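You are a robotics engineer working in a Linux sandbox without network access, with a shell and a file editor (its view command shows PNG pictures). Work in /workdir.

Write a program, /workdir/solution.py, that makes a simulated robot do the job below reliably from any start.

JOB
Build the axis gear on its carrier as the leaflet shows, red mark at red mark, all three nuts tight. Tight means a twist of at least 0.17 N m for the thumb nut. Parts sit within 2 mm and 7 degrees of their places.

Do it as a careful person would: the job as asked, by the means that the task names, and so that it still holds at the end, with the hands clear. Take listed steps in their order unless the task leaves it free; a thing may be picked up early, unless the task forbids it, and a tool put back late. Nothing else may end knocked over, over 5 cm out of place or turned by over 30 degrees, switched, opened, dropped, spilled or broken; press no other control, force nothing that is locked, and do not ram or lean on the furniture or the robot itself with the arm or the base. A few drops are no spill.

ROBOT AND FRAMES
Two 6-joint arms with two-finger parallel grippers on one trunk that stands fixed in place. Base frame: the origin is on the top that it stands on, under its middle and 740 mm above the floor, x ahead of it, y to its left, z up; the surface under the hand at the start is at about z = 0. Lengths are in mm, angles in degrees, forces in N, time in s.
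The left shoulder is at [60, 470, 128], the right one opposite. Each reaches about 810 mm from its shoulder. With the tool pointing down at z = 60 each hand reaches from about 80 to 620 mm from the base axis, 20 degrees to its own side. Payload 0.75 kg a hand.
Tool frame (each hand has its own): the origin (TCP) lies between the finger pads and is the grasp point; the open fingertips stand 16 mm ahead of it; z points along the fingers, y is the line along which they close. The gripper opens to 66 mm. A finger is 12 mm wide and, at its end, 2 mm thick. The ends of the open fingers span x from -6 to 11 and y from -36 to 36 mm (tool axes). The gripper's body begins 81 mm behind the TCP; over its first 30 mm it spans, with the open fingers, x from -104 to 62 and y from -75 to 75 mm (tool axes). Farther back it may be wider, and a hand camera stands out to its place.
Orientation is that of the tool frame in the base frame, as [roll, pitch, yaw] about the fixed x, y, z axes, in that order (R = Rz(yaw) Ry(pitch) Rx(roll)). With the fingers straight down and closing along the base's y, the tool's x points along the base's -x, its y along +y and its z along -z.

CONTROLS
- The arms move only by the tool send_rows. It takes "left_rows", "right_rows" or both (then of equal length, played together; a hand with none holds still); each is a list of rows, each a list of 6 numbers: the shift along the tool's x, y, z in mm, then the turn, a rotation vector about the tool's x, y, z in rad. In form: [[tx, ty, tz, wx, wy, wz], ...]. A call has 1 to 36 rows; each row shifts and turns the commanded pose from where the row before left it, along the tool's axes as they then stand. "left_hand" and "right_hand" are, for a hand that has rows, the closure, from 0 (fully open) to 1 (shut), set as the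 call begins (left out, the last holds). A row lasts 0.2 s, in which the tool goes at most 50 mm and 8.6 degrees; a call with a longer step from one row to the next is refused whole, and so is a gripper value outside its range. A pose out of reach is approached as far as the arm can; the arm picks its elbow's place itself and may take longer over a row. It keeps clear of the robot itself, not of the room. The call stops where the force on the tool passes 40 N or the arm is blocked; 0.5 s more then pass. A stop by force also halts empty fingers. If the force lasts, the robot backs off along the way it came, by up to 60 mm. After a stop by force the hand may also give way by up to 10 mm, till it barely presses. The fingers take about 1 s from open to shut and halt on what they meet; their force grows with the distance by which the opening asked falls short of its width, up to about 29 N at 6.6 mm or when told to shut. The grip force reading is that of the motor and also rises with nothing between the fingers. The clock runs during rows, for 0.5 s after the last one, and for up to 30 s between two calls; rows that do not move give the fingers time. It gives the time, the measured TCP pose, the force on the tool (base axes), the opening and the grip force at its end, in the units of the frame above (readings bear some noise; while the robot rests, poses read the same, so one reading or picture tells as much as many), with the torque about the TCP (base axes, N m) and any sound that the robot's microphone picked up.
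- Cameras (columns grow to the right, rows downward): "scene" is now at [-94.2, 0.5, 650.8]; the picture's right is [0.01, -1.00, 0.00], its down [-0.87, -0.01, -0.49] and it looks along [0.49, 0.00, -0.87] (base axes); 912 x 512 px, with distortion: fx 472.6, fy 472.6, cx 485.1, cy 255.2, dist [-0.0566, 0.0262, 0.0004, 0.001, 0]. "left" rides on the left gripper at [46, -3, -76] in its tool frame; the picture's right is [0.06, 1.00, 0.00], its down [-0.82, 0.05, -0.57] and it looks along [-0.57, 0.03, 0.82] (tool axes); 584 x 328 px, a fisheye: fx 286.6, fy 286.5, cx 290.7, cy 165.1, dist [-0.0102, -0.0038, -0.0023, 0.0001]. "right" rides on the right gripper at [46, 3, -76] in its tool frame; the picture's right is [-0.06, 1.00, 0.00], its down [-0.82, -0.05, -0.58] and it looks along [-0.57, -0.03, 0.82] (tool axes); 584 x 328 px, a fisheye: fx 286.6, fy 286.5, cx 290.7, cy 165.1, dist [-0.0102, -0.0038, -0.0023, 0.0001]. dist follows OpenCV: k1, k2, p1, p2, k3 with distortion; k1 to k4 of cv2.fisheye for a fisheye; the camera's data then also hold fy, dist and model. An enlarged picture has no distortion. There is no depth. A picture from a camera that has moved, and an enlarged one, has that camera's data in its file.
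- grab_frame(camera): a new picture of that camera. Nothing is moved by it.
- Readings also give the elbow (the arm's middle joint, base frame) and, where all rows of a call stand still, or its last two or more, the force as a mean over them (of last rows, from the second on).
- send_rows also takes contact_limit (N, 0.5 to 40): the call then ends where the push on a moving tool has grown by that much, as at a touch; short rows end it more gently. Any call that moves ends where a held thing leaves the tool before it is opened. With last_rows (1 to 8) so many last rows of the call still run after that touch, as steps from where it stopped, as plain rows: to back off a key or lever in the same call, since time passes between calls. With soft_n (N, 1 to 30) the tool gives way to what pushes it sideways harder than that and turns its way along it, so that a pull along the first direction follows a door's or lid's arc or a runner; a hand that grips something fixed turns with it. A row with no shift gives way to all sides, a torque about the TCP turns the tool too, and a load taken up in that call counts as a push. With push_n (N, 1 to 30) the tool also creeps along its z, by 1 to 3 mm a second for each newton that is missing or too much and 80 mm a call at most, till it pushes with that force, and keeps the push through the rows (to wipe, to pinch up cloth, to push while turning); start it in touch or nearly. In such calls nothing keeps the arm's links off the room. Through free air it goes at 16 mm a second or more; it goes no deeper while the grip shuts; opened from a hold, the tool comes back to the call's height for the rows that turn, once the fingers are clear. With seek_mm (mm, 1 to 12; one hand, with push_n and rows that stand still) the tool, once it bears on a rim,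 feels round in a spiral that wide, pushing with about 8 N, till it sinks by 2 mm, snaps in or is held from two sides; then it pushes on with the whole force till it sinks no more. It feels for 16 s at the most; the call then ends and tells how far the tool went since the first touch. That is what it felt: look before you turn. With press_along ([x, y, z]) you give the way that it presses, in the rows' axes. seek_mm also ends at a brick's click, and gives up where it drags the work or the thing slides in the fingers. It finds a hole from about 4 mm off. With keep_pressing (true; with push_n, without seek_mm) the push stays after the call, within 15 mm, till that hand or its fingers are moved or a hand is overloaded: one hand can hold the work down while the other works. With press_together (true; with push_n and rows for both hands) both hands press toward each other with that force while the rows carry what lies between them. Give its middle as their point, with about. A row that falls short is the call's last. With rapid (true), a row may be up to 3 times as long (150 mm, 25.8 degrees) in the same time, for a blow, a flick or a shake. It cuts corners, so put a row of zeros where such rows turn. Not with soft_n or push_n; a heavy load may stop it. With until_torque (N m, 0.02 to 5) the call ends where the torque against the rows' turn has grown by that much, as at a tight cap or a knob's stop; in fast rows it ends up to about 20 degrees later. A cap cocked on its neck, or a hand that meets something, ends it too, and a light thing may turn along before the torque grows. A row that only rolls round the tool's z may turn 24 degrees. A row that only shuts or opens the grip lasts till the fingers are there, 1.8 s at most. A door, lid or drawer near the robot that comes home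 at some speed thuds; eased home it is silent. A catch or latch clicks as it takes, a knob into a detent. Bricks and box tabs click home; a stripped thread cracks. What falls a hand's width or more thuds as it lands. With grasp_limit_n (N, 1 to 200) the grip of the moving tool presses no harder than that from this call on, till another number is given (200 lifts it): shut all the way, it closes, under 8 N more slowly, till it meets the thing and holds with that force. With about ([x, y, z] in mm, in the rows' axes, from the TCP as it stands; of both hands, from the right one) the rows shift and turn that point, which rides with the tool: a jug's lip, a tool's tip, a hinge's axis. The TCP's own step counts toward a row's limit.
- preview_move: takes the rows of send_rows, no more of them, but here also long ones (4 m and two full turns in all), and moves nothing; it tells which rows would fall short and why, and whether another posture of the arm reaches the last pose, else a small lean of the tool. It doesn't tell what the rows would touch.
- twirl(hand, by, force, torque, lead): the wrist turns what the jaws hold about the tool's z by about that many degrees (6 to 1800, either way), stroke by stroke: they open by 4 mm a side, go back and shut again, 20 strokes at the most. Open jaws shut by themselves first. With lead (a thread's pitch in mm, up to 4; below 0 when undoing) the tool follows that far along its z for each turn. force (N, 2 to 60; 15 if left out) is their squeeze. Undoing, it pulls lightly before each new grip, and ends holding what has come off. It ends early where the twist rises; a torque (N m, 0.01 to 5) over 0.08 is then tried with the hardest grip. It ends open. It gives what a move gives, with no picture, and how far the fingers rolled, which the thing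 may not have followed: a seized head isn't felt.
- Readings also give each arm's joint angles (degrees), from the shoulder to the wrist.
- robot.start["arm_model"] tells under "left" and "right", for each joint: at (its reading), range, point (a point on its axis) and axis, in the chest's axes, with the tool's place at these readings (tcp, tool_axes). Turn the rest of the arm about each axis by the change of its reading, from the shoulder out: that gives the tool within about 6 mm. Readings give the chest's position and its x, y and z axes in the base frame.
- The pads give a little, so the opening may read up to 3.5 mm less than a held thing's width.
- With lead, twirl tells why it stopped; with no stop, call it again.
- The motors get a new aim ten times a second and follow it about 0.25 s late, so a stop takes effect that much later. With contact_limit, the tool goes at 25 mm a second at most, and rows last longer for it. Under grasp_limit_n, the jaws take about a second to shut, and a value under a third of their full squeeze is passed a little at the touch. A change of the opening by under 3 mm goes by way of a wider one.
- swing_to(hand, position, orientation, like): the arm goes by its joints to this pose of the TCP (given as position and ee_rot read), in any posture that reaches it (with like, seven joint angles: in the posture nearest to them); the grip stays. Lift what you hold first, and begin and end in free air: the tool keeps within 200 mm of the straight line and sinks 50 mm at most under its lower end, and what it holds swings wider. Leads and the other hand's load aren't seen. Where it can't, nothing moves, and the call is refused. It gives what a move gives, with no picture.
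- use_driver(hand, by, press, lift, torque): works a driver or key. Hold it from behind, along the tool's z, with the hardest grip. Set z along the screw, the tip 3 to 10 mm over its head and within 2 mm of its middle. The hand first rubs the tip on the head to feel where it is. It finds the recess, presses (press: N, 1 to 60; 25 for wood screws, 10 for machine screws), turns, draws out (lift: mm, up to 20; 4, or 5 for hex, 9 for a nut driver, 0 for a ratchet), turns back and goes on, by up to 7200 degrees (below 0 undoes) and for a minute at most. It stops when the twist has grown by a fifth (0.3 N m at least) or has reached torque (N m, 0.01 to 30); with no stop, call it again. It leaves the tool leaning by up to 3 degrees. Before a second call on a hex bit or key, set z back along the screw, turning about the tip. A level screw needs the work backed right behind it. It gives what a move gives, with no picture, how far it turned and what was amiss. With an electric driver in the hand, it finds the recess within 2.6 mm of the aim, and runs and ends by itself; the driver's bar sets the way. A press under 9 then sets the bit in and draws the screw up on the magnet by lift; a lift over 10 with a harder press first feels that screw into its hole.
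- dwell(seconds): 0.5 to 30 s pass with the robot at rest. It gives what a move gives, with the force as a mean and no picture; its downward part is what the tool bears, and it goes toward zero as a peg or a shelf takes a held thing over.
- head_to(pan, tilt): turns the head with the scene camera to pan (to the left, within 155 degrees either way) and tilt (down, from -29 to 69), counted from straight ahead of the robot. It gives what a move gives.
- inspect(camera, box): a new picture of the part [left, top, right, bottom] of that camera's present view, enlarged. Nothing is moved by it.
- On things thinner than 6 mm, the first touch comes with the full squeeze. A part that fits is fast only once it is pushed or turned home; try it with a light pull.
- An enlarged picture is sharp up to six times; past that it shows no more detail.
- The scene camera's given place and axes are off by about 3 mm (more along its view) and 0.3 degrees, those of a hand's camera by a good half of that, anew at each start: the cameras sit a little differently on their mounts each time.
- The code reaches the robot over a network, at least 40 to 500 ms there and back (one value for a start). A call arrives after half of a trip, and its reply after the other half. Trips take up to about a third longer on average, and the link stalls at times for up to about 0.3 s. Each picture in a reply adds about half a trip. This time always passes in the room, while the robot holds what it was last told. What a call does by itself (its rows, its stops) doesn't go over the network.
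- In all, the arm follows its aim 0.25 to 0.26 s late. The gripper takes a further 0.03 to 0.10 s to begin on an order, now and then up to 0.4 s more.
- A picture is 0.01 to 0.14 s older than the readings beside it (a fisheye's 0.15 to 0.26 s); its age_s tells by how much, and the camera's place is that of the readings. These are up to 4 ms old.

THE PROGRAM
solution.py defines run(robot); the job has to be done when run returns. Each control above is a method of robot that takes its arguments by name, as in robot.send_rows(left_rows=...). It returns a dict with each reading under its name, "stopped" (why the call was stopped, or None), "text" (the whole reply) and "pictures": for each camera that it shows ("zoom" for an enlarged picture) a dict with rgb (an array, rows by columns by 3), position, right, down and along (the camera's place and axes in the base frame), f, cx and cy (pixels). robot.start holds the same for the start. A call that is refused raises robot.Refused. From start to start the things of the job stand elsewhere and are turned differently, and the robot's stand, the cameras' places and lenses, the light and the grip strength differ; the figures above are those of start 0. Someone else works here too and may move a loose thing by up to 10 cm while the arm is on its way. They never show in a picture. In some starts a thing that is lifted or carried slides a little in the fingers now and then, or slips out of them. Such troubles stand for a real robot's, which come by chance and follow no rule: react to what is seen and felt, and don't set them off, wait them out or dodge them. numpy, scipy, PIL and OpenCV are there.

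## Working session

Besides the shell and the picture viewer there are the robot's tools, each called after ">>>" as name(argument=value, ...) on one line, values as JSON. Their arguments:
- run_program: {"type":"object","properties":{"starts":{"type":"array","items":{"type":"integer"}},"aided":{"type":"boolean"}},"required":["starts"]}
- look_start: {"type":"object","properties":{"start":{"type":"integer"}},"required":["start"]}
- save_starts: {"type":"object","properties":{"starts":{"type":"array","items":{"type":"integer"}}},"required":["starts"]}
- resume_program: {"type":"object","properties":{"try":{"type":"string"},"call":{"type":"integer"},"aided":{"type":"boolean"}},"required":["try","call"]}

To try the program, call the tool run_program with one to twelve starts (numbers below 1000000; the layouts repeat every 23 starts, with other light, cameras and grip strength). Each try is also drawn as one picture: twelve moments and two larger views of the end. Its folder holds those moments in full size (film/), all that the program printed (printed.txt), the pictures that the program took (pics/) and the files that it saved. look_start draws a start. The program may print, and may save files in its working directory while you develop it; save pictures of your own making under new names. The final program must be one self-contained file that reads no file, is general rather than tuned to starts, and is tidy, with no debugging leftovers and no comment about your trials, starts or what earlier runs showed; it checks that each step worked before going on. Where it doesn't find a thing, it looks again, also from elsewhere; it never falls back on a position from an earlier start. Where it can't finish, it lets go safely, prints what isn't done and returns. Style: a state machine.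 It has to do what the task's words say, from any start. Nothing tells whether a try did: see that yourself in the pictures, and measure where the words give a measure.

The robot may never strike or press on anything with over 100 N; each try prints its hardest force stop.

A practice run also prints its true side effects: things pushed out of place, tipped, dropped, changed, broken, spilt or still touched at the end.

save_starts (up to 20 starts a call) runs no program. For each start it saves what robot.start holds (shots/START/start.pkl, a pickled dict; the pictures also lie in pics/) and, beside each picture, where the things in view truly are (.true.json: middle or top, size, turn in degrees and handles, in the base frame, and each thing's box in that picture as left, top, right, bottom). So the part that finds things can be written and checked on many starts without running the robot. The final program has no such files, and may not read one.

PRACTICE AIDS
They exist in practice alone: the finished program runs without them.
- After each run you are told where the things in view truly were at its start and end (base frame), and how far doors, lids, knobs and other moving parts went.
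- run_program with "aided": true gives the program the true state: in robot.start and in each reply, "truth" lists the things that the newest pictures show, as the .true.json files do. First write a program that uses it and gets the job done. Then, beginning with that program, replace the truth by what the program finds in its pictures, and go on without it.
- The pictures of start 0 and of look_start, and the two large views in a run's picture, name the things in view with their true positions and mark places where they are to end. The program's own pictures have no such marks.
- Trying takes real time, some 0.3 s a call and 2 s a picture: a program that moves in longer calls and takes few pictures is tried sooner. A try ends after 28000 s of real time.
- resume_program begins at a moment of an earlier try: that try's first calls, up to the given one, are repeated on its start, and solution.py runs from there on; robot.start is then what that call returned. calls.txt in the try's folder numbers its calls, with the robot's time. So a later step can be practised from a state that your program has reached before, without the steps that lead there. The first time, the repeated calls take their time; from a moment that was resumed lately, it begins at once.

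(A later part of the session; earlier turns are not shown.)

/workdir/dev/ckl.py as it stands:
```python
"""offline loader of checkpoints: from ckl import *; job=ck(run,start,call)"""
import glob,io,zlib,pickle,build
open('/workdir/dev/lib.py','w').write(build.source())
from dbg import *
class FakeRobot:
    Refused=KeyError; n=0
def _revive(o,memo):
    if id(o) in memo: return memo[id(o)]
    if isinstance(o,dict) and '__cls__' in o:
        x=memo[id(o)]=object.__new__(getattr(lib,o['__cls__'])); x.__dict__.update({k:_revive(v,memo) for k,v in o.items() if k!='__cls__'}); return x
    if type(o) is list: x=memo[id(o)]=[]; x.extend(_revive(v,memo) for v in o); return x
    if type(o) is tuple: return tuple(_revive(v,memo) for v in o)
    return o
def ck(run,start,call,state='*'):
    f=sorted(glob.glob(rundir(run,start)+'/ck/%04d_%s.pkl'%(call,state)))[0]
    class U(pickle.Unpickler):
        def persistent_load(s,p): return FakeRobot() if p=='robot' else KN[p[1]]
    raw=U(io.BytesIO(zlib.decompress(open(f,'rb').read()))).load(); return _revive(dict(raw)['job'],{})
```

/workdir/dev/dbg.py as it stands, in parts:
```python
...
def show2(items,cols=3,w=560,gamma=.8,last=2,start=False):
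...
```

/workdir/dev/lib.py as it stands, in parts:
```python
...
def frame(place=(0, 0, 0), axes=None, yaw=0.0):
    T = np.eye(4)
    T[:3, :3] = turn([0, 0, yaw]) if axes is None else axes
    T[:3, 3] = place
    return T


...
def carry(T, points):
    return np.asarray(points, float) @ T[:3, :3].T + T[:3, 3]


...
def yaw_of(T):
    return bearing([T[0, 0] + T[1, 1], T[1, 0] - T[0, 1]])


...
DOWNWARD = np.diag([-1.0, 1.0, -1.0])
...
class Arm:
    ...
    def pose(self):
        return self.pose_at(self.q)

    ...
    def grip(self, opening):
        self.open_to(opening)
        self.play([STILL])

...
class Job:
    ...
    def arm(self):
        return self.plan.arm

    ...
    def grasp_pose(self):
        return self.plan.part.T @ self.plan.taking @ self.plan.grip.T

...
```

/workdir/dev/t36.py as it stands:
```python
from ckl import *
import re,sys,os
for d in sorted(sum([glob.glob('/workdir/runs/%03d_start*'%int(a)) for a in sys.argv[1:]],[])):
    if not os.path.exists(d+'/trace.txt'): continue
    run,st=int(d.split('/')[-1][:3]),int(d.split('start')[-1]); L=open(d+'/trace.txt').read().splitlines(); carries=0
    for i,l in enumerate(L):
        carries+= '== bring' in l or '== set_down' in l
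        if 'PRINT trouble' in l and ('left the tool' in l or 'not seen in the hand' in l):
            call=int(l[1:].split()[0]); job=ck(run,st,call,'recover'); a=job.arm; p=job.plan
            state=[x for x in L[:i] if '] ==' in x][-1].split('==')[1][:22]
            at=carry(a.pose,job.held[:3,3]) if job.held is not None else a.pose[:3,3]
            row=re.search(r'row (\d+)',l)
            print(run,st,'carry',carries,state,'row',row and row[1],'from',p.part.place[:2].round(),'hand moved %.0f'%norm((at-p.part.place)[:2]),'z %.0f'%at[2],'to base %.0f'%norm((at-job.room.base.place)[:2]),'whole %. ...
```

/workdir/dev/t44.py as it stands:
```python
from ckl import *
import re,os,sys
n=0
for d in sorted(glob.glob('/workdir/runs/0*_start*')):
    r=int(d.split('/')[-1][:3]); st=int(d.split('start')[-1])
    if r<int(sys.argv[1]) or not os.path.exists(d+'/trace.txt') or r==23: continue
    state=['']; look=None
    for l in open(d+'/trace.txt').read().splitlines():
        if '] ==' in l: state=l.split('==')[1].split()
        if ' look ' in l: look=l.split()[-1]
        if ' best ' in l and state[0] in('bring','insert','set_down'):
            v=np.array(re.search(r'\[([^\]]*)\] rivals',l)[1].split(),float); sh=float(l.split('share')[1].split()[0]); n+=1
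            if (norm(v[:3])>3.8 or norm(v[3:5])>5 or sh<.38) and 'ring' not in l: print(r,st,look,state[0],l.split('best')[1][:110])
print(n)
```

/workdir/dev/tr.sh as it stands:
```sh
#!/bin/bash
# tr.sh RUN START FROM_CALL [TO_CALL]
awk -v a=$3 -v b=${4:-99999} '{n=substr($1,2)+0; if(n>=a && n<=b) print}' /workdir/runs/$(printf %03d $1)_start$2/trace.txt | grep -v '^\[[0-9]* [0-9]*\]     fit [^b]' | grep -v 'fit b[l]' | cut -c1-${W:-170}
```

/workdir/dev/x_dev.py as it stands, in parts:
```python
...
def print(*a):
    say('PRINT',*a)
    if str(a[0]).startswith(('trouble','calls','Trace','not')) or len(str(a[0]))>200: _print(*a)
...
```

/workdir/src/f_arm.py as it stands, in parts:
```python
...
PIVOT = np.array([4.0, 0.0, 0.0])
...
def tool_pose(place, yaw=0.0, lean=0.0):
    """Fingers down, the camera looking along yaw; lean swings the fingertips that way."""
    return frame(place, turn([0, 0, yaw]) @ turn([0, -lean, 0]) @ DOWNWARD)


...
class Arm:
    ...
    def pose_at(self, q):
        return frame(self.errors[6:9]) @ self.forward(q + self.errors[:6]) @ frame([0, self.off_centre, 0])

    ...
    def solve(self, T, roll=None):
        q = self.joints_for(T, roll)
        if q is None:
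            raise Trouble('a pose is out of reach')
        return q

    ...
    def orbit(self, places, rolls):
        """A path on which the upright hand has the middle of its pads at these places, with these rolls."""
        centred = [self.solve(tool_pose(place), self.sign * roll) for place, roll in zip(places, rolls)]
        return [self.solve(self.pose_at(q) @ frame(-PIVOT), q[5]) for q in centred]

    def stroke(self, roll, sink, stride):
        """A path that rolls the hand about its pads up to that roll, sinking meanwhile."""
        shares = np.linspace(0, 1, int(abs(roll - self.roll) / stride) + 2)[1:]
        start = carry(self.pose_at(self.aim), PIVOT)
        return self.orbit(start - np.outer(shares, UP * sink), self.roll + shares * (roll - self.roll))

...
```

View /workdir/runs/025_start159/film.png

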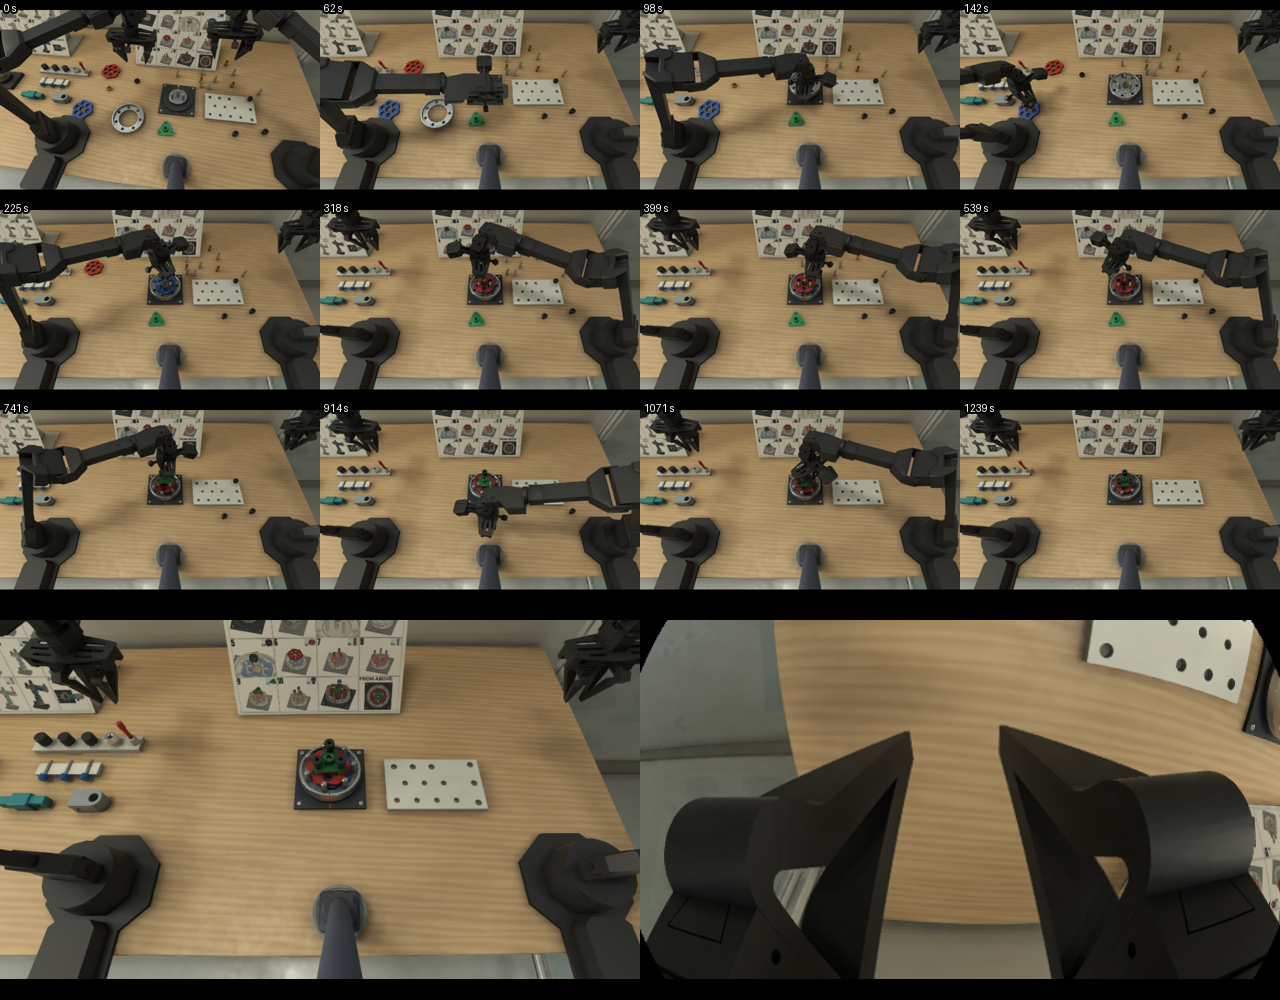

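```bash
cd /workdir/dev; cat t32.py; W=150 ./tr.sh 25 144 395 470 | grep -v -E 'fit base|look'
```

```text
import glob,re,sys
for d in sorted(sum([glob.glob('/workdir/runs/%03d_start*/trace.txt'%int(a)) for a in sys.argv[1:]],[])):
    L=open(d).read().splitlines(); out=[]; s=''
    for l in L:
        if 'STUD' in l: 
            if s: out.append(s)
            s='thread %s: '%l.split()[-1].strip(']') if l.split()[-1]!=']' else 'thread %s: '%l.split()[-2]
        if not s: continue
        m=re.search(r'(turn|back) pos \[(.*?)\] d \[(.*?)\] q6 (\S+)/(\S+) w (\S+) Fz (\S+) Tz (\S+)',l)
        if m:
            dd=[float(x) for x in m[3].split()]
            if m[1]=='back': s+='(%.0f,%+.0f) '%((dd[0]**2+dd[1]**2)**.5,dd[2])
            else: s+='%s%.2f/%.0f '%('T' if abs(float(m[5]))>154 else 't',abs(float(m[8])),(dd[0]**2+dd[1]**2)**.5)
        if 'TEXT' in l: s+='STOP[%s] '%('torque' if 'torque grew' in l else 'left' if 'left the tool' in l else 'force')
        if '== tighten' in l: s+='| '
        if '== release' in l: out.append(s); s=''
    if out: print(d.split('/')[3]); [print('   ',o) for o in out]
[395 630]     turn pos [336.74 -77.89 105.93] d [-0.91 -3.09 -0.67] q6 113.7/115.0 w 20.4 Fz 0.5 Tz 0.12
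[395 630]   miss [-0.97 -3.14 -0.69] dq [-0.15  0.06  0.04  0.06  0.82 -1.27] F [3.1 2.8 0.5]
[396 631]     turn pos [334.47 -78.19 105.71] d [-0.21 -3.12 -0.75] q6 153.4/155.0 w 20.4 Fz 0.8 Tz 0.08
[396 631]   miss [-0.29 -3.11 -0.78] dq [-0.29 -0.03  0.2   0.24  0.51 -1.62] F [3.8 4.9 0.8]
[397 635]     back pos [331.87 -74.91 106.51] d [ 0.33  0.59 -0.34] q6 -155.2/-155.0 w 32.4 Fz -0.5 Tz -0.09
[397 635]   miss [ 0.33  0.6  -0.34] dq [-0.04  0.1  -0.09  0.12 -0.08 -0.19] F [ 5.   7.5 -0.5]
[398 637]     turn pos [332.15 -73.88 106.18] d [ 1.16 -2.05 -0.53] q6 -111.3/-110.0 w 20.2 Fz -1.2 Tz 0.13
[398 637]   miss [ 1.17 -1.98 -0.5 ] dq [-0.18 -0.44  0.82 -0.18 -0.75 -1.27] F [ 4.   5.5 -1.2]
[399 638]     turn pos [333.37 -72.12 106.09] d [ 0.4  -3.41 -0.46] q6 -66.7/-65.0 w 20.3 Fz -3.6 Tz 0.14
[399 638]   miss [ 0.49 -3.35 -0.46] dq [-0.2  -0.72  1.26 -0.17 -0.85 -1.65] F [-0.7 -3.5 -3.6]
[400 639]     turn pos [335.72 -72.04 105.91] d [-0.6  -4.23 -0.48] q6 -21.8/-20.0 w 20.4 Fz -3.2 Tz 0.13
[400 639]   miss [-0.49 -4.25 -0.47] dq [-0.16 -0.74  1.3  -0.17 -0.54 -1.75] F [-3.8 -6.4 -3.2]
[401 640]     turn pos [336.64 -74.03 105.79] d [-2.44 -4.58 -0.44] q6 22.8/25.0 w 21.1 Fz -2.0 Tz 0.44
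[401 640] == tighten thumb nut
[402 642]     back pos [331.78 -74.42 106.91] d [0.24 1.09 0.05] q6 -155.0/-155.0 w 31.5 Fz 0.3 Tz -0.01
[402 642]   miss [0.23 1.09 0.06] dq [ 0.06  0.14 -0.24 -0.01  0.01 -0.02] F [5.3 7.5 0.3]
[403 644]     turn pos [330.67 -75.47 107.23] d [-0.22 -1.91  0.44] q6 -136.9/-135.0 w 20.8 Fz 0.3 Tz 0.3
[403 644]   miss [-0.25 -1.78  0.43] dq [-0.1  -0.28  0.36 -0.03  0.03 -1.9 ] F [1.8 2.2 0.3]
[404 646]     turn pos [328.51 -74.08 107.23] d [-2.3  -2.6   0.51] q6 -116.6/-115.0 w 20.3 Fz 0.2 Tz 0.32
[404 646] TWISTS [0.22]
[404 646] == release thumb nut
[405 646]   grip 28.8 -> 28.6 0.1
[406 648] == check thumb nut
[408 649]     best thumb nut share 0.64 n 166 [-0.9   0.06 -0.28 -0.24  0.12 -0.  ] rivals 0.26@8
[408 649]   SEAT thumb nut [-0.9   0.06 -0.28 -0.24  0.12 -0.  ]
[408 649] == choose thumb nut
[408 649] == approach thumb nut right lean 0 cost 1.4  thumb nut [ 180.75 -357.89    0.  ]
[411 654]     best thumb nut share 0.59 n 166 [-0.78  0.16 -0.65 -0.02  0.02 -0.  ] rivals 
[411 654] == grasp thumb nut
[412 656]   miss [-0.18  0.74  3.23] dq [-0.07 -0.75 -0.28  0.3   0.81 -0.3 ] F [ 1.5 -1.   2.4]
[413 659]   miss [0.79 0.27 1.08] dq [-0.16 -0.22 -0.12  0.03  0.14 -0.19] F [1.8 0.4 2.9]
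[414 660]   grip 0 -> 20.3 33.0
[414 660] == bring thumb nut
[417 664]     best thumb nut share 0.51 n 109 [ 0.41 -0.1  -0.21  0.23  0.01 -0.  ] rivals 0.25@15 0.46@2
[417 664] == insert thumb nut
[418 667]   miss [ 0.62  0.82 -0.49] dq [-0.07  0.23 -0.27  0.1   0.05  0.18] F [1.6 2.2 2.6]
[420 668]     best thumb nut share 0.50 n 109 [ 0.11  0.04 -0.09  0.14 -0.09  0.  ] rivals 0.24@16 0.48@2
[421 671]   miss [ 0.25 -0.16  1.59] dq [ 0.04 -0.15 -0.07 -0.15  0.13 -0.03] F [1.7 0.9 7.6]
[423 672]     best thumb nut share 0.49 n 111 [-0.62 -0.03 -0.47  0.24  2.66  0.  ] rivals 0.26@16
[423 672]   STUD True [-0.06 -0.61  5.63]
[423 672] == screw thumb nut
[424 675]     turn pos [292.47 -54.18 111.76] d [ 0.06 -0.29  1.32] q6 154.0/155.0 w 20.3 Fz 7.0 Tz 0.08
[424 675]   miss [ 0.   -0.29  1.31] dq [-0.09  0.09 -0.41  0.17  0.59 -1.02] F [1.2 0.2 7. ]
[425 678]     back pos [289.84 -51.29 105.95] d [ 0.34  1.09 -6.12] q6 -154.3/-155.0 w 32.9 Fz -1.3 Tz -0.06
[425 678]   miss [ 0.37  1.05 -6.14] dq [ 0.01  0.68  0.11  0.05 -0.53  0.7 ] F [ 3.5  7.8 -1.3]
[426 681]     back pos [288.84 -51.7  111.83] d [-0.66  0.67 -0.24] q6 -155.3/-155.0 w 32.9 Fz -0.7 Tz -0.05
[426 681]   miss [-0.68  0.69 -0.26] dq [ 0.19  0.23 -0.32 -0.18  0.33 -0.29] F [ 3.7  7.3 -0.7]
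[427 684]   TEXT send_rows stopped in row 6 (right hand): the torque grew by the amount asked; the commanded pose is now the measured one | right join
[427 684]     turn pos [289.09 -49.3  111.77] d [-2.91  3.95  0.78] q6 -105.4/155.0 w 20.5 Fz 0.7 Tz -0.11
[427 684] == tighten thumb nut
[428 686]     back pos [288.93 -50.2  122.64] d [-0.17 -0.9  -5.13] q6 -105.7/-105.4 w 31.6 Fz -3.8 Tz -0.01
[430 689]     back pos [289.35 -51.95 111.72] d [-0.15  0.42  0.73] q6 -154.6/-155.0 w 31.6 Fz 1.9 Tz -0.09
[430 689]   miss [-0.15  0.42  0.77] dq [ 0.25 -0.3   0.34 -0.51 -0.51  0.4 ] F [2.5 3.9 1.9]
[431 691]     turn pos [288.81 -51.33 111.65] d [ 0.2  -1.22  0.73] q6 -136.0/-135.0 w 20.5 Fz -0.5 Tz 0.1
[431 691]   miss [ 0.17 -1.16  0.76] dq [ 0.   -0.55  0.74 -0.22 -0.66 -0.96] F [-2.4 -3.6 -0.5]
[432 692]     turn pos [289.19 -50.   111.57] d [ 0.82 -2.37  0.71] q6 -115.8/-115.0 w 20.5 Fz 0.3 Tz 0.07
[432 692]   miss [ 0.82 -2.32  0.74] dq [-0.09 -0.57  0.78 -0.31 -0.5  -0.81] F [-2.2 -2.9  0.3]
[433 693]     turn pos [289.47 -48.75 111.5 ] d [ 0.67 -3.57  0.71] q6 -96.1/-95.0 w 20.5 Fz 0.3 Tz 0.09
[433 693]   miss [ 0.7  -3.5   0.74] dq [-0.13 -0.56  0.76 -0.36 -0.14 -1.07] F [-3.  -6.1  0.3]
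[434 695]     turn pos [290.51 -47.54 111.53] d [ 0.66 -4.56  0.81] q6 -76.2/-75.0 w 20.5 Fz 0.3 Tz 0.12
[434 695]   miss [ 0.71 -4.51  0.84] dq [-0.19 -0.54  0.72 -0.32  0.17 -1.2 ] F [ -4.3 -10.5   0.3]
[434 695]   miss [ 0.71 -4.51  0.84] dq [-0.19 -0.54  0.72 -0.32  0.17 -1.2 ] F [ -4.3 -10.5   0.3]
[434 695] == tighten thumb nut
[435 697]     back pos [289.65 -50.33 105.72] d [ 0.15  2.05 -4.99] q6 -154.6/-155.0 w 32.7 Fz 0.3 Tz -0.1
[435 697]   miss [ 0.16  2.04 -5.01] dq [ 0.2   0.79 -0.3  -0.25 -0.22  0.44] F [4.3 7.4 0.3]
[436 700]     back pos [289.83 -51.12 108.53] d [ 0.33  1.26 -2.18] q6 -154.9/-155.0 w 32.7 Fz 0.7 Tz -0.02
[436 700]   miss [ 0.33  1.26 -2.2 ] dq [ 0.14  0.54 -0.45 -0.25  0.18  0.1 ] F [3.  7.2 0.7]
[437 702]     turn pos [289.81 -50.92 107.99] d [ 1.19 -0.82 -2.66] q6 -136.3/-135.0 w 20.7 Fz 0.4 Tz 0.13
[437 702]   miss [ 1.16 -0.74 -2.64] dq [-0.1   0.01  0.51 -0.19 -0.64 -1.26] F [2.1 5.8 0.4]
[438 703]     turn pos [289.8  -50.08 108.27] d [ 1.42 -2.45 -2.3 ] q6 -116.1/-115.0 w 20.7 Fz -3.9 Tz 0.11
[438 703]   miss [ 1.42 -2.39 -2.28] dq [-0.23 -0.42  1.14 -0.14 -1.05 -1.1 ] F [ 0.9 -2.1 -3.9]
[439 704]     turn pos [290.28 -48.83 108.2 ] d [ 1.48 -3.65 -2.3 ] q6 -96.3/-95.0 w 20.7 Fz -3.7 Tz 0.17
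[439 704]   miss [ 1.5  -3.58 -2.29] dq [-0.28 -0.44  1.16 -0.2  -0.77 -1.31] F [-2.7 -6.4 -3.7]
[440 705]     turn pos [290.94 -48.02 108.15] d [ 1.08 -5.04 -2.29] q6 -75.9/-75.0 w 20.7 Fz -1.3 Tz 0.07
[440 705]   miss [ 1.11 -5.01 -2.27] dq [-0.32 -0.36  1.03 -0.19 -0.19 -0.87] F [-0.9 -3.1 -1.3]
[440 705]   miss [ 1.11 -5.01 -2.27] dq [-0.32 -0.36  1.03 -0.19 -0.19 -0.87] F [-0.9 -3.1 -1.3]
[440 705] == tighten thumb nut
[441 708]     back pos [288.63 -51.12 109.33] d [-0.87  1.26 -1.11] q6 -154.9/-155.0 w 31.6 Fz -0.3 Tz -0.04
[441 708]   miss [-0.87  1.26 -1.12] dq [ 0.21  0.31 -0.28 -0.11  0.15  0.12] F [ 3.   8.1 -0.3]
[442 710]     turn pos [289.78 -51.02 109.41] d [ 1.16 -0.91 -0.96] q6 -136.4/-135.0 w 20.7 Fz -0.1 Tz 0.12
[442 710]   miss [ 1.13 -0.82 -0.96] dq [-0.13 -0.03  0.23 -0.13 -0.23 -1.43] F [ 3.1  5.5 -0.1]
[443 711]     turn pos [289.59 -50.   109.49] d [ 1.22 -2.37 -0.81] q6 -116.3/-115.0 w 20.7 Fz -1.4 Tz 0.1
[443 711]   miss [ 1.22 -2.3  -0.8 ] dq [-0.23 -0.42  0.84 -0.08 -0.64 -1.25] F [ 0.  -0.8 -1.4]
[444 712]     turn pos [290.08 -48.92 109.31] d [ 1.28 -3.74 -0.92] q6 -96.1/-95.0 w 20.7 Fz -2.6 Tz 0.06
[444 712]   miss [ 1.29 -3.69 -0.92] dq [-0.31 -0.51  1.01 -0.1  -0.51 -1.09] F [-3.3 -7.  -2.6]
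[445 713]     turn pos [290.82 -47.92 109.14] d [ 0.97 -4.94 -1.02] q6 -76.2/-75.0 w 20.7 Fz -1.5 Tz 0.12
[445 713]   miss [ 1.01 -4.89 -1.01] dq [-0.34 -0.47  0.97 -0.1  -0.11 -1.19] F [-2.8 -6.  -1.5]
[445 713]   miss [ 1.01 -4.89 -1.01] dq [-0.34 -0.47  0.97 -0.1  -0.11 -1.19] F [-2.8 -6.  -1.5]
[445 713] TWISTS [0.02 0.07 0.02]
[445 713] == release thumb nut
[446 714]   grip 28.8 -> 29.1 0.1
[447 715] == check thumb nut
[449 716]     best thumb nut share 0.57 n 159 [-0.53  0.26  4.88 -0.08 -0.29  0.  ] rivals 
[449 716]   SEAT thumb nut [-0.53  0.26  4.88 -0.08 -0.29  0.  ]
[452 720]     best thumb nut share 0.54 n 202 [-0.2  -0.26  5.85  0.24 -0.39  0.  ] rivals 0.15@6 0.53@1 0.46@3
[452 720]   SEAT thumb nut [-0.2  -0.26  5.85  0.24 -0.39  0.  ]
[452 720] PRINT trouble: the thumb nut sits badly
[452 720] == choose thumb nut
[452 720] == approach thumb nut right lean 0 cost 1.4  thumb nut [292.95 -51.04  77.15]
[455 724]     best thumb nut share 0.55 n 165 [-0.12  0.13  0.24  0.01  0.    0.  ] rivals 0.47@1
[455 724] == grasp thumb nut
[456 727]   miss [ 1.44  0.07 -3.22] dq [ 0.12  0.17  0.36 -0.61 -0.69  0.18] F [1.3 1.1 2.1]
[457 729]   miss [ 0.84  2.06 -1.58] dq [ 0.13  0.48 -0.47 -0.25 -0.06  0.28] F [1.7 1.3 2.6]
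[458 732]   miss [ 0.18  1.05 -1.15] dq [-0.    0.24 -0.16  0.1  -0.1   0.07] F [0.3 1.8 2.5]
[459 733]   grip 0 -> 20.7 33.3
[459 733] == screw thumb nut
[460 735]     turn pos [292.3  -54.85 108.9 ] d [ 0.09 -0.32 -1.47] q6 153.9/155.0 w 20.7 Fz 4.5 Tz 0.12
[460 735]   miss [ 0.02 -0.32 -1.5 ] dq [-0.11  0.45 -0.43  0.19  0.6  -1.09] F [0.4 2.1 4.5]
[461 738]     back pos [288.95 -49.53 109.33] d [-0.53  2.43 -3.03] q6 -154.1/-155.0 w 31.4 Fz 0.3 Tz -0.11
[461 738]   miss [-0.5   2.4  -3.04] dq [ 0.26  0.71 -0.54 -0.16  0.12  0.86] F [2.4 5.8 0.3]
[462 743]     turn pos [292.41 -52.97 107.36] d [ 0.41 -0.13 -3.92] q6 153.4/155.0 w 20.9 Fz 0.3 Tz 0.09
[462 743]   miss [ 0.32 -0.13 -3.93] dq [-0.16  0.36  0.19  0.26 -0.31 -1.6 ] F [4.8 8.8 0.3]
[463 747]     back pos [290.73 -51.77 106.94] d [ 1.25  0.19 -4.35] q6 -154.8/-155.0 w 31.7 Fz -0.2 Tz -0.06
[463 747]   miss [ 1.26  0.18 -4.36] dq [-0.12  0.51  0.03  0.   -0.31  0.21] F [ 3.8  9.  -0.2]
[464 749]     back pos [290.02 -52.17 111.54] d [ 0.54 -0.2   0.26] q6 -155.2/-155.0 w 31.7 Fz 1.3 Tz -0.07
[464 749]   miss [ 0.53 -0.2   0.25] dq [-0.1   0.05 -0.13  0.07  0.15 -0.2 ] F [3.6 7.7 1.3]
[465 755]     turn pos [292.3  -53.78 110.23] d [ 0.31 -0.93  0.02] q6 153.1/155.0 w 20.7 Fz 1.6 Tz 0.12
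[465 755]   miss [ 0.19 -0.93  0.03] dq [-0.16 -0.16  0.26  0.17 -0.14 -1.89] F [2.2 6.8 1.6]
[466 759]     back pos [290.41 -52.39 110.32] d [ 0.93 -0.42  0.12] q6 -155.1/-155.0 w 31.7 Fz 1.1 Tz -0.04
[466 759]   miss [ 0.93 -0.42  0.12] dq [-0.13  0.01 -0.04  0.01  0.03 -0.1 ] F [3.6 7.6 1.1]
[467 765]     turn pos [292.21 -53.98 107.75] d [ 0.21 -1.12 -1.38] q6 153.7/155.0 w 20.7 Fz 0.8 Tz 0.13
[467 765]   miss [ 0.13 -1.12 -1.39] dq [-0.12  0.08  0.14  0.09  0.06 -1.32] F [2.8 5.2 0.8]
[468 769]     back pos [289.93 -51.8  108.63] d [ 0.44  0.18 -0.5 ] q6 -154.9/-155.0 w 31.6 Fz -0.3 Tz -0.07
[468 769]   miss [ 0.45  0.18 -0.51] dq [ 0.01  0.23 -0.26 -0.11  0.23  0.09] F [ 2.9  8.3 -0.3]
[469 773]     turn pos [292.41 -53.87 106.34] d [ 0.42 -1.01 -1.71] q6 153.4/155.0 w 20.4 Fz 1.1 Tz 0.09
[469 773]   miss [ 0.31 -1.01 -1.72] dq [-0.12  0.05  0.25  0.05 -0.15 -1.61] F [5.5 9.6 1.1]
[470 777]     back pos [290.34 -52.69 106.63] d [ 0.85 -0.7  -1.43] q6 -155.1/-155.0 w 31.4 Fz -0.1 Tz -0.05
[470 777]   miss [ 0.85 -0.7  -1.43] dq [-0.09  0.13  0.07 -0.1  -0.04 -0.06] F [ 4.2  8.1 -0.1]
```

```bash
cd /workdir/dev; python - <<'E'
p='/workdir/src/f_arm.py'; s=open(p).read()
old="""        centred = [self.solve(tool_pose(place), self.sign * roll) for place, roll in zip(places, rolls)]
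        return [self.solve(self.pose_at(q) @ frame(-PIVOT), q[5]) for q in centred]
"""
new="""        rolled = [self.solve(tool_pose(place), self.sign * roll) for place, roll in zip(places, rolls)]
        return [self.solve(frame(place, self.pose_at(q)[:3, :3]) @ frame(-PIVOT), q[5]) for place, q in zip(places, rolled)]
"""
assert old in s; open(p,'w').write(s.replace(old,new))
E
cat > tmp.py <<'E'
from ckl import *
job=ck(25,144,440,'tighten'); a=job.arm; print(a.off_centre)
for k in range(4):
    a.aim=a.stroke(a.roll+20,0,7)[-1]; print(carry(a.pose_at(a.aim),PIVOT),a.roll)
E
python tmp.py; W=260 ./tr.sh 25 142 44 75 | grep -v 'fit base'; W=330 ./tr.sh 25 153 400 460 | grep -v -E 'fit base|turn pos|back pos'
```

```text
-0.5455194540133986
[292.96 -45.51 110.44] -55.0
[292.98 -45.5  110.44] -35.0
[292.99 -45.5  110.44] -15.0
[292.99 -45.5  110.44] 5.0
[44 66]   look 20
[47 68]   look 21
[47 68] == search ring
[47 68] == choose ring
[47 68] == approach ring left lean 0 cost 8.2  ring [ 89.   272.36   0.  ]
[50 73]   look 22
[50 73]     best ring share 0.60 n 550 [-1.77 -1.73 -1.76 -0.11  0.07  0.01] rivals 
[50 73] == grasp ring
[51 76]   TEXT send_rows stopped in row 9 (left hand): the force on the tool passed its limit at 42 N (the readings are from after the stop); the commanded pose is now the measured one | left joints allow a turn about the tool's z of: [60.0, -280.0] / stops so
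[51 76] PRINT trouble: the left arm fell short: stopped in row 9 (left hand): the force on the tool passed its limit at 42 N (the readings are from after the stop); the commanded pose is now the measured one
[51 76] == recover ring
[52 77]   grip 36 -> 36.3 0.0
[52 77] == survey ring
[69 84]   FOUND blue disc 230 418 0 s0.94 | red disc 378 433 0 s0.92 | ring 115 256 0 s0.89 | gold cam 96 -52 0 s0.88 | black cam 277 210 0 s0.85 | cover 403 -193 0 s0.84 | sleeve 304 -325 0 s0.81 | sleeve 88 128 0 s0.80 | thumb nut 134 -250 0 s0.78 | sleeve 3
[69 84] == calibrate ring
[69 84] == search ring
[69 84] == choose ring
[69 84] == approach ring left lean 0 cost 8.1  ring [114.51 255.72   0.  ]
[72 120]   look 36
[72 120]     best ring share 0.64 n 538 [-1.64 -1.52 -1.52 -0.03  0.09  0.1 ] rivals 
[72 120] == grasp ring
[73 123]   miss [ 1.17 -0.8   0.21] dq [-0.11  0.03 -0.08 -0.27 -0.12  0.41] F [1.  0.1 2.3]
[74 124]   grip 0 -> 25.0 33.0
[74 124] == bring ring
[400 806]   miss [-1.64  1.23 -0.21] dq [ 0.06 -0.39  0.73  0.09 -0.24  1.71] F [-2.5  2.9 -2.6]
[401 807] TWISTS [0.31]
[401 807] == release thumb nut
[402 809]   grip 28.8 -> 28.5 0.0
[403 810] == check thumb nut
[405 812]   look 93
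[405 812]     best thumb nut share 0.63 n 169 [-0.7  -0.4   0.06  0.32 -0.35  0.  ] rivals 0.34@6
[405 812]   SEAT thumb nut [-0.7  -0.4   0.06  0.32 -0.35  0.  ]
[405 812] == choose thumb nut
[405 812] == approach thumb nut right lean 0 cost 7.6 relay [120.   0.   0.] thumb nut [  63.08 -200.37    0.  ]
[409 822]   look 94
[409 822]     best thumb nut share 0.02 n 168 [-0.43 -0.02 -0.    0.   -0.    0.  ] rivals 0.01@4 0.02@4 0.02@3
[409 822] PRINT trouble: the thumb nut is not where it was
[409 822] == recover thumb nut
[410 823]   grip 33 -> 32.5 0.1
[410 823] == survey thumb nut
[425 827]   FOUND thumb nut 422 -315 0 s0.81 | thumb nut 390 19 0 s0.48 || rest 
[425 827] == calibrate thumb nut
[425 827] == search thumb nut
[425 827] == choose thumb nut
[425 827] == approach thumb nut left lean 0 cost 6.9  thumb nut [389.93  19.28   0.  ]
[428 858]   look 108
[428 858]     best thumb nut share 0.09 n 165 [-0.25 -0.18  0.    0.   -0.   -0.  ] rivals 0.11@9 0.11@9 0.11@8
[428 858] PRINT trouble: the thumb nut is not where it was
[428 858] == recover thumb nut
[429 859]   grip 33 -> 32.7 0.1
[429 859] == survey thumb nut
[444 864]   FOUND thumb nut 422 -315 0 s0.81 | thumb nut 390 19 0 s0.35 || rest 
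[444 864] == calibrate thumb nut
[444 864] == search thumb nut
[444 864] == choose thumb nut
[444 864] == approach thumb nut left lean -10 cost 7.2 relay [120.   155.29   0.  ] thumb nut [389.92  19.29   0.  ]
[447 895]   look 122
[447 895]     best thumb nut share 0.09 n 152 [-1.71 -0.37 -0.21  0.   -0.01  0.  ] rivals 0.10@5 0.06@9 0.07@12
[447 895] PRINT trouble: the thumb nut is not where it was
[447 895] == recover thumb nut
[448 897]   grip 33 -> 32.7 0.1
[448 897] == survey thumb nut
```

```bash
cd /workdir/dev; W=250 ./tr.sh 25 153 448 724 | grep -E 'FOUND|== (search|approach|survey|choose|set_down)|best|trouble|look|TWISTS' | grep -v -E 'choose' | head -90; cat > tmp.py <<'E'
from ckl import *
for n,s in ((50,'grasp'),(72,'grasp')):
    job=ck(25,142,n,s); p=job.plan.part; print(p.place,yaw_of(p.T),'tool',job.arm.pose[:3,3],'grasp',job.grasp_pose()[:3,3],yaw_of(job.grasp_pose()@frame(axes=DOWNWARD)),job.plan.grip.lean)
job=ck(25,142,51,'recover'); print(job.arm.pose[:3,3],job.arm.reply['left_contact_force'],job.arm.reply['text'][:900])
show2([(25,142,[22,36]),(25,153,[94,108])],2,500)
E
python tmp.py
```

```text
[448 897] == survey thumb nut
[463 901]   FOUND thumb nut 422 -315 0 s0.81 || rest thumb nut 0.24
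[463 901] == search thumb nut
[463 901] == approach thumb nut right lean 0 cost 7.6 relay [120.   0.   0.] thumb nut [ 422.15 -314.65    0.  ]
[466 932]   look 136
[466 932]     best thumb nut share 0.62 n 168 [ 2.01  0.76 -0.5  -0.02  0.    0.  ] rivals 
[469 939] == set_down thumb nut
[472 946]   look 137
[472 946]     best thumb nut share 0.75 n 111 [ 0.6  -0.29  0.45 -0.23 -0.39 -0.  ] rivals 0.26@14
[475 953] == approach thumb nut left lean 0 cost 1.5  thumb nut [120.   0.   0.]
[479 962]   look 138
[479 962]     best thumb nut share 0.67 n 168 [-2.7  -1.08  0.45  0.    0.01 -0.  ] rivals 
[486 977]   look 139
[486 977]     best thumb nut share 0.64 n 112 [ 0.47 -0.29 -0.45 -0.66  0.1   0.  ] rivals 0.30@15 0.47@6
[491 988]   look 140
[491 988]     best thumb nut share 0.59 n 112 [-0.02 -0.   -0.15 -0.03 -0.08  0.  ] rivals 0.33@8 0.32@4 0.44@2
[494 993]   look 141
[494 993]     best thumb nut share 0.62 n 112 [-0.48 -0.07  0.28  0.17  0.31  0.  ] rivals 0.29@9 0.39@6 0.47@1
[538 1101] TWISTS [0.04 0.05 0.04]
[542 1106]   look 142
[542 1106]     best thumb nut share 0.59 n 164 [-0.36 -0.36 -0.21  0.17 -0.13  0.  ] rivals 0.46@2 0.36@4
[542 1106] PRINT trouble: the thumb nut sits badly
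[542 1106] == approach thumb nut left lean 0 cost 1.5  thumb nut [293.37  40.8   71.09]
[545 1110]   look 143
[545 1110]     best thumb nut share 0.61 n 163 [ 0.44  1.43  0.98 -0.01  0.03  0.  ] rivals 
[556 1135] TWISTS [0.35]
[560 1139]   look 144
[560 1139]     best thumb nut share 0.59 n 170 [-0.56 -0.58 -0.06  0.08 -0.06 -0.  ] rivals 0.27@5
[560 1139] PRINT trouble: no thumb nut can be taken
[561 1141] == survey thumb nut
[576 1145]   FOUND  || rest thumb nut 0.25
[576 1145] == search thumb nut
[579 1172]   look 158
[582 1175]   look 159
[585 1179]   look 160
[589 1185]   look 161
[592 1189]   look 162
[596 1196]   look 163
[599 1199]   look 164
[602 1203]   look 165
[606 1211]   look 166
[610 1218]   look 167
[614 1225]   look 168
[617 1229]   look 169
[621 1236]   look 170
[625 1242]   look 171
[625 1242] == approach thumb nut right lean -25 cost 13.2 relay [120.   -97.06   0.  ] slanting thumb nut [ 333.25 -312.36   14.5 ]
[628 1249]   look 172
[628 1249]     best slanting thumb nut share 0.18 n 213 [ 2.07  7.53  0.23  0.    0.   -1.31] rivals 0.06@9 0.15@3 0.18@7
[628 1249] PRINT trouble: the slanting thumb nut is not where it was
[629 1251] == survey thumb nut
[644 1255]   FOUND  || rest thumb nut 0.24
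[644 1255] == search thumb nut
[647 1283]   look 186
[650 1287]   look 187
[653 1292]   look 188
[656 1296]   look 189
[659 1300]   look 190
[662 1306]   look 191
[665 1309]   look 192
[668 1314]   look 193
[671 1319]   look 194
[674 1323]   look 195
[677 1327]   look 196
[677 1327] == approach thumb nut right lean 0 cost 1.8  thumb nut [ -10.55 -251.61    0.  ]
[680 1332]   look 197
[680 1332]     best thumb nut share 0.62 n 167 [-0.12 -0.49 -1.47 -0.05 -0.01 -0.  ] rivals 
[685 1342]   look 198
[685 1342]     best thumb nut share 0.63 n 110 [ 0.56 -0.13 -0.47  0.27  0.04  0.  ] rivals 0.30@13
[688 1347]   look 199
[688 1347]     best thumb nut share 0.49 n 110 [ 0.1   0.51 -0.1  -0.    0.41  0.  ] rivals 0.24@14 0.33@11
[691 1353]   look 200
[691 1353]     best thumb nut share 0.59 n 111 [-0.67 -0.44 -0.13 -0.17  0.84  0.  ] rivals 0.35@8 0.36@9 0.31@4
[719 1443] TWISTS [0.29]
[723 1448]   look 201
[723 1448]     best thumb nut share 0.61 n 165 [-0.21  0.58 -0.56 -0.54 -0.34  0.  ] rivals 0.54@1
[ 90.58 274.27  -1.76] -173.85510978614835 tool [ 66.44 222.48  55.83] grasp [ 68.74 224.24  19.74] 161.14489021385165 0
[115.98 257.41  -1.52] -173.92875136916976 tool [ 82.5  299.29  58.31] grasp [ 84.05 301.68  19.98] -148.92875136916976 0
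[ 68.85 222.15  28.86] [-0.9, -0.3, 0.4] t: 75.9
left_position: [73.2, 223.7, 28.9]
left_ee_rot: [-179.1, -1.5, -22.3]
left_contact_force: [-0.9, -0.3, 0.4]
left_torque: [-0.07, 0.04, 0.08]
left_grip_width: 37.3
left_grip_force: 0.1
left_joint angles: [88.3, -6.1, 0.0, 139.0, -2.4, 47.3, -112.4]
left_elbow: [62.3, 440.9, 434.0]
right_position: [362.2, -444.3, 217.1]
right_ee_rot: [-174.9, 0.5, -170.6]
right_contact_force: [1.4, -0.6, 1.1]
right_torque: [0.02, 0.01, 0.02]
right_grip_width: 65.9
right_grip_force: 0.1
right_joint angles: [8.2, -11.0, 0.0, 104.4, -5.1, 86.0, -0.9]
right_elbow: [60.9, -468.2, 433.5]
left joints allow a turn about the tool's z of: [60.0, -280.0]
chest position: [-0.0, -0.1, 127.8]
chest axes: [[1.0, 0.0, 0.0], [0.0, 1.0, 0.0], [0.0, 0.0, 1.0]]
head pan, tilt: [-0.1, 61.9]
stops so far: 1, the hardest at 42 N
stopped in row 9 (left hand): the force on the tool passed its limit at 42 N (the readings ar
```

View /tmp/a.png

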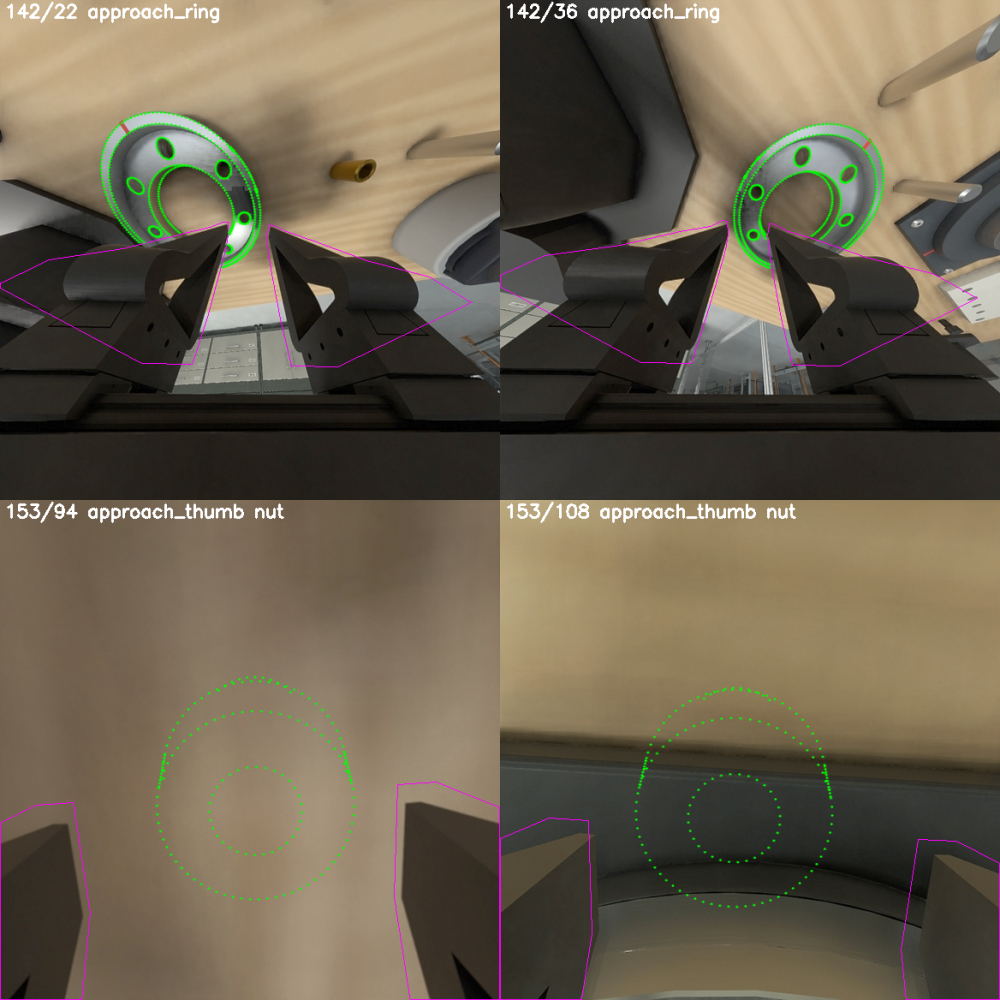

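```bash
cd /workdir/runs; for d in 025_start*; do echo $d $(stat -c %y $d/v/0000_survey.jpg | cut -c12-19) $(stat -c %y $d/trace.txt | cut -c12-19); done; cd ../dev; python t36.py 19 20 21 25 2>&1 | tail -40; python t44.py 25 | tail -20
```

```text
025_start139 22:29:01 22:56:25
025_start141 22:30:19 23:01:12
025_start142 22:28:56 22:57:04
025_start144 22:30:10 22:56:29
025_start148 22:29:16 22:59:49
025_start153 22:29:19 23:06:24
025_start158 22:30:05 23:01:17
025_start159 22:30:17 23:03:34
Traceback (most recent call last):
  File "/workdir/dev/t36.py", line 11, in <module>
    at=carry(a.pose,job.held[:3,3]) if job.held is not None else a.pose[:3,3]
             ^^^^^^
  File "/workdir/dev/lib.py", line 986, in pose
    return self.pose_at(self.q)
           ~~~~~~~~~~~~^^^^^^^^
  File "/workdir/dev/lib.py", line 964, in pose_at
    return frame(self.errors[6:9]) @ self.forward(q + self.errors[:6]) @ frame([0, self.off_centre, 0])
                                                                                   ^^^^^^^^^^^^^^^
AttributeError: 'Arm' object has no attribute 'off_centre'
25 148 86 bring  cover share 0.47 n 232 [ 0.32 -0.13 -4.45  0.07 -0.92 -2.71] rivals 0.46@1 0.38@2
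25 159 67 insert  sleeve share 0.68 n 205 [ 4.2  -0.59 -6.33 -0.7  -7.22  0.03] rivals 0.48@6 0.65@1 0.57@6
25 159 69 insert  sleeve share 0.64 n 222 [-6.82  0.44 -5.   -0.13  8.87  0.16] rivals 0.46@8 0.56@5 0.63@1
25 159 111 set_down  lying pin share 0.31 n 189 [-0.04 -0.2  -2.42  0.04  0.44  1.  ] rivals 0.33@7 0.35@2 0.30@6
354
```

```bash
cd /workdir/dev; sed -i 's/^def ck(run,start,call,state=.\*.):/def ck(run,start,call,state="*"):\n    job=_ck(run,start,call,state)\n    for a in job.arms: a.__dict__.setdefault("off_centre",0.); a.__dict__.setdefault("mishaps",[])\n    return job\ndef _ck(run,start,call,state):/' ckl.py; python t36.py 19 20 21 25 2>&1 | tail -40; n=$(grep -n 'look 66' ../runs/025_start159/trace.txt | head -1 | sed 's/.*\[\([0-9]*\) .*/\1/'); ./tr.sh 25 159 $((n-8)) $((n+28)) | grep -v 'fit base'
```

```text
19 108 carry 3  bring gold cam row 9 from [257. 238.] hand moved 3 z 60 to base 219 whole 224 w 0.1
19 108 carry 5  bring blue disc row 11 from [292. 422.] hand moved 44 z 70 to base 357 whole 404 w 0.0
19 109 carry 3  bring blue disc row 9 from [201. 429.] hand moved 4 z 66 to base 416 whole 423 w 0.2
20 122 carry 1  bring ring row 9 from [158. 246.] hand moved 2 z 65 to base 199 whole 201 w 0.1
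20 122 carry 3  bring gold cam row 12 from [422. 450.] hand moved 117 z 74 to base 296 whole 416 w 0.0
20 122 carry 16  bring pin row 11 from [ 81. -19.] hand moved 54 z 55 to base 157 whole 160 w 0.0
21 122 carry 1  bring ring row 9 from [158. 246.] hand moved 3 z 65 to base 199 whole 201 w 0.0
21 122 carry 8  bring sleeve row None from [143. -78.] hand moved 199 z 97 to base 28 whole 200 w 12.7
21 122 carry 18  bring pin row 8 from [  90. -273.] hand moved 4 z 63 to base 378 whole 335 w 0.0
21 125 carry 1  bring ring row None from [334. 183.] hand moved 172 z 46 to base 84 whole 216 w 15.9
21 125 carry 2  set_down ring row 14 from [334. 183.] hand moved 85 z 87 to base 142 whole 53 w 0.1
21 125 carry 3  bring ring row 10 from [318. 114.] hand moved 3 z 84 to base 143 whole 146 w 0.1
21 125 carry 4  insert ring row 9 from [325. 130.] hand moved 164 z 50 to base 2 whole 163 w 0.0
21 125 carry 13  bring pin row 9 from [ 372. -203.] hand moved 5 z 58 to base 178 whole 140 w 0.1
21 125 carry 19  bring pin row 10 from [ 123. -155.] hand moved 24 z 64 to base 203 whole 192 w 0.0
21 125 carry 22  bring pin row 11 from [ 122. -154.] hand moved 49 z 62 to base 176 whole 173 w 0.1
21 130 carry 20  bring thumb nut row None from [120. -40.] hand moved 223 z 99 to base 29 whole 221 w 20.5
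21 135 carry 1  bring ring row 21 from [258. 206.] hand moved 190 z 52 to base 5 whole 191 w 0.1
21 136 carry 3  bring blue disc row 8 from [204. 441.] hand moved 3 z 60 to base 432 whole 437 w 0.1
25 158 carry 2  bring gold cam row 10 from [114. 103.] hand moved 5 z 62 to base 211 whole 212 w 0.0
25 158 carry 6  bring red disc row 12 from [322. 386.] hand moved 108 z 74 to base 256 whole 360 w 0.0
25 159 carry 3  bring blue disc row 8 from [198. 444.] hand moved 2 z 58 to base 433 whole 437 w 0.1
25 159 carry 11  bring pin row 11 from [441.  39.] hand moved 73 z 61 to base 72 whole 108 w 0.0
[200 333]   look 64
[200 333]     best sleeve share 0.63 n 199 [-0.34  0.36  0.76 -0.07 -0.11 -0.  ] rivals 0.63@1 0.59@2
[200 333]   SEAT sleeve [-0.34  0.36  0.76 -0.07 -0.11 -0.  ]
[200 333] == choose sleeve
[200 333] == approach sleeve right lean -20 cost 6.0  sleeve [ 549.23 -209.93    0.  ]
[203 339]   look 65
[203 339]     best sleeve share 0.46 n 271 [-0.2   0.48 -1.24 -0.04  0.07 -0.  ] rivals 0.46@1 0.43@2
[203 339] == grasp sleeve
[204 342]   miss [ 0.55  0.38 -1.19] dq [ 0.01  0.27 -0.26 -0.    0.09 -0.32] F [ 0.6 -0.6  2.3]
[205 343]   grip 0 -> 12.9 27.3
[205 343] == bring sleeve
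[208 350]   look 66
[208 350]     best sleeve share 0.78 n 197 [ 0.63 -0.38  2.99  0.75 -3.07  0.02] rivals 0.54@2 0.64@7 0.30@9
[208 350] == insert sleeve
[209 353]   miss [-1.31  0.13 -0.57] dq [ 0.23 -0.06  0.24 -0.31 -0.18  0.67] F [0.8 0.9 3. ]
[211 354]   look 67
[211 354]     best sleeve share 0.68 n 205 [ 4.2  -0.59 -6.33 -0.7  -7.22  0.03] rivals 0.48@6 0.65@1 0.57@6
[212 357]   miss [-0.17  0.17  0.29] dq [-0.02  0.01 -0.1   0.19  0.1  -0.26] F [0.7 0.5 1.9]
[213 360]   miss [ 9.23  4.72 11.32] dq [-0.8  -0.48 -0.93 -0.02 -0.58 -0.62] F [5.6 4.6 7.2]
[214 363]   miss [ 0.01 -1.06  0.2 ] dq [-0.09 -0.05 -0.07  0.28  0.33 -0.27] F [ 0.3 -0.1  2.5]
[216 364]   look 68
[216 364]     best sleeve share 0.63 n 211 [ 0.02 -1.15  0.2  -0.91 -0.32 -0.  ] rivals 0.50@6 0.46@14 0.59@6
[217 367]   miss [0.93 0.7  0.85] dq [-0.16  0.08 -0.3   0.36  0.1  -0.43] F [1.3 0.1 1.8]
[218 370]   miss [ 8.34  4.91 10.89] dq [-0.62 -0.54 -0.66 -0.62 -0.84  0.33] F [2.9 5.4 6.6]
[219 373]   miss [ 0.13 -0.08  0.43] dq [-0.05 -0.2   0.32 -0.03 -0.44 -0.2 ] F [-0.1  0.9  2.2]
[221 374]   look 69
[221 374]     best sleeve share 0.64 n 222 [-6.82  0.44 -5.   -0.13  8.87  0.16] rivals 0.46@8 0.56@5 0.63@1
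[222 377]   miss [-0.22  0.75  1.3 ] dq [ 0.08 -0.07 -0.1  -0.06  0.02  0.01] F [0.9 1.4 2.2]
[223 380]   miss [-0.87 -0.08 -0.74] dq [ 0.11  0.05  0.05 -0.08  0.04  0.23] F [-0.9  0.1  1.4]
[223 380] == release sleeve
[224 381]   grip 20.9 -> 20.7 0.1
[225 382] == check sleeve
[227 383]   look 70
[227 383]     best sleeve share 0.76 n 250 [ 0.05 -0.09  0.94 -0.06 -0.3  -0.  ] rivals 0.56@1 0.56@2 0.54@6
[227 383]   SEAT sleeve [ 0.05 -0.09  0.94 -0.06 -0.3  -0.  ]
[227 383] == choose pin
[227 383] == approach pin right lean 0 cost 1.6  pin [386.21 -80.88   0.  ]
[230 389]   look 71
[230 389]     best pin share 0.65 n 217 [ 0.29  0.18  0.69  0.08 -0.11  0.  ] rivals 
[230 389] == grasp pin
[231 392]   miss [ 1.5  -0.62 -1.43] dq [-0.25  0.1   0.1   0.18 -0.32 -0.23] F [ 0.2 -0.1  3.1]
[232 395]   miss [ 0.02 -0.08 -0.59] dq [ 0.08  0.11 -0.08 -0.22  0.08  0.09] F [ 1.1 -0.3  3. ]
[233 396]   grip 0 -> 10.8 27.2
[233 396] == bring pin
[236 400]   look 72
[236 400]     best pin share 0.76 n 120 [ 0.66  1.56  1.15  0.53 -0.76 -0.  ] rivals 0.62@2 0.50@4 0.42@6
[236 400] == insert pin
```

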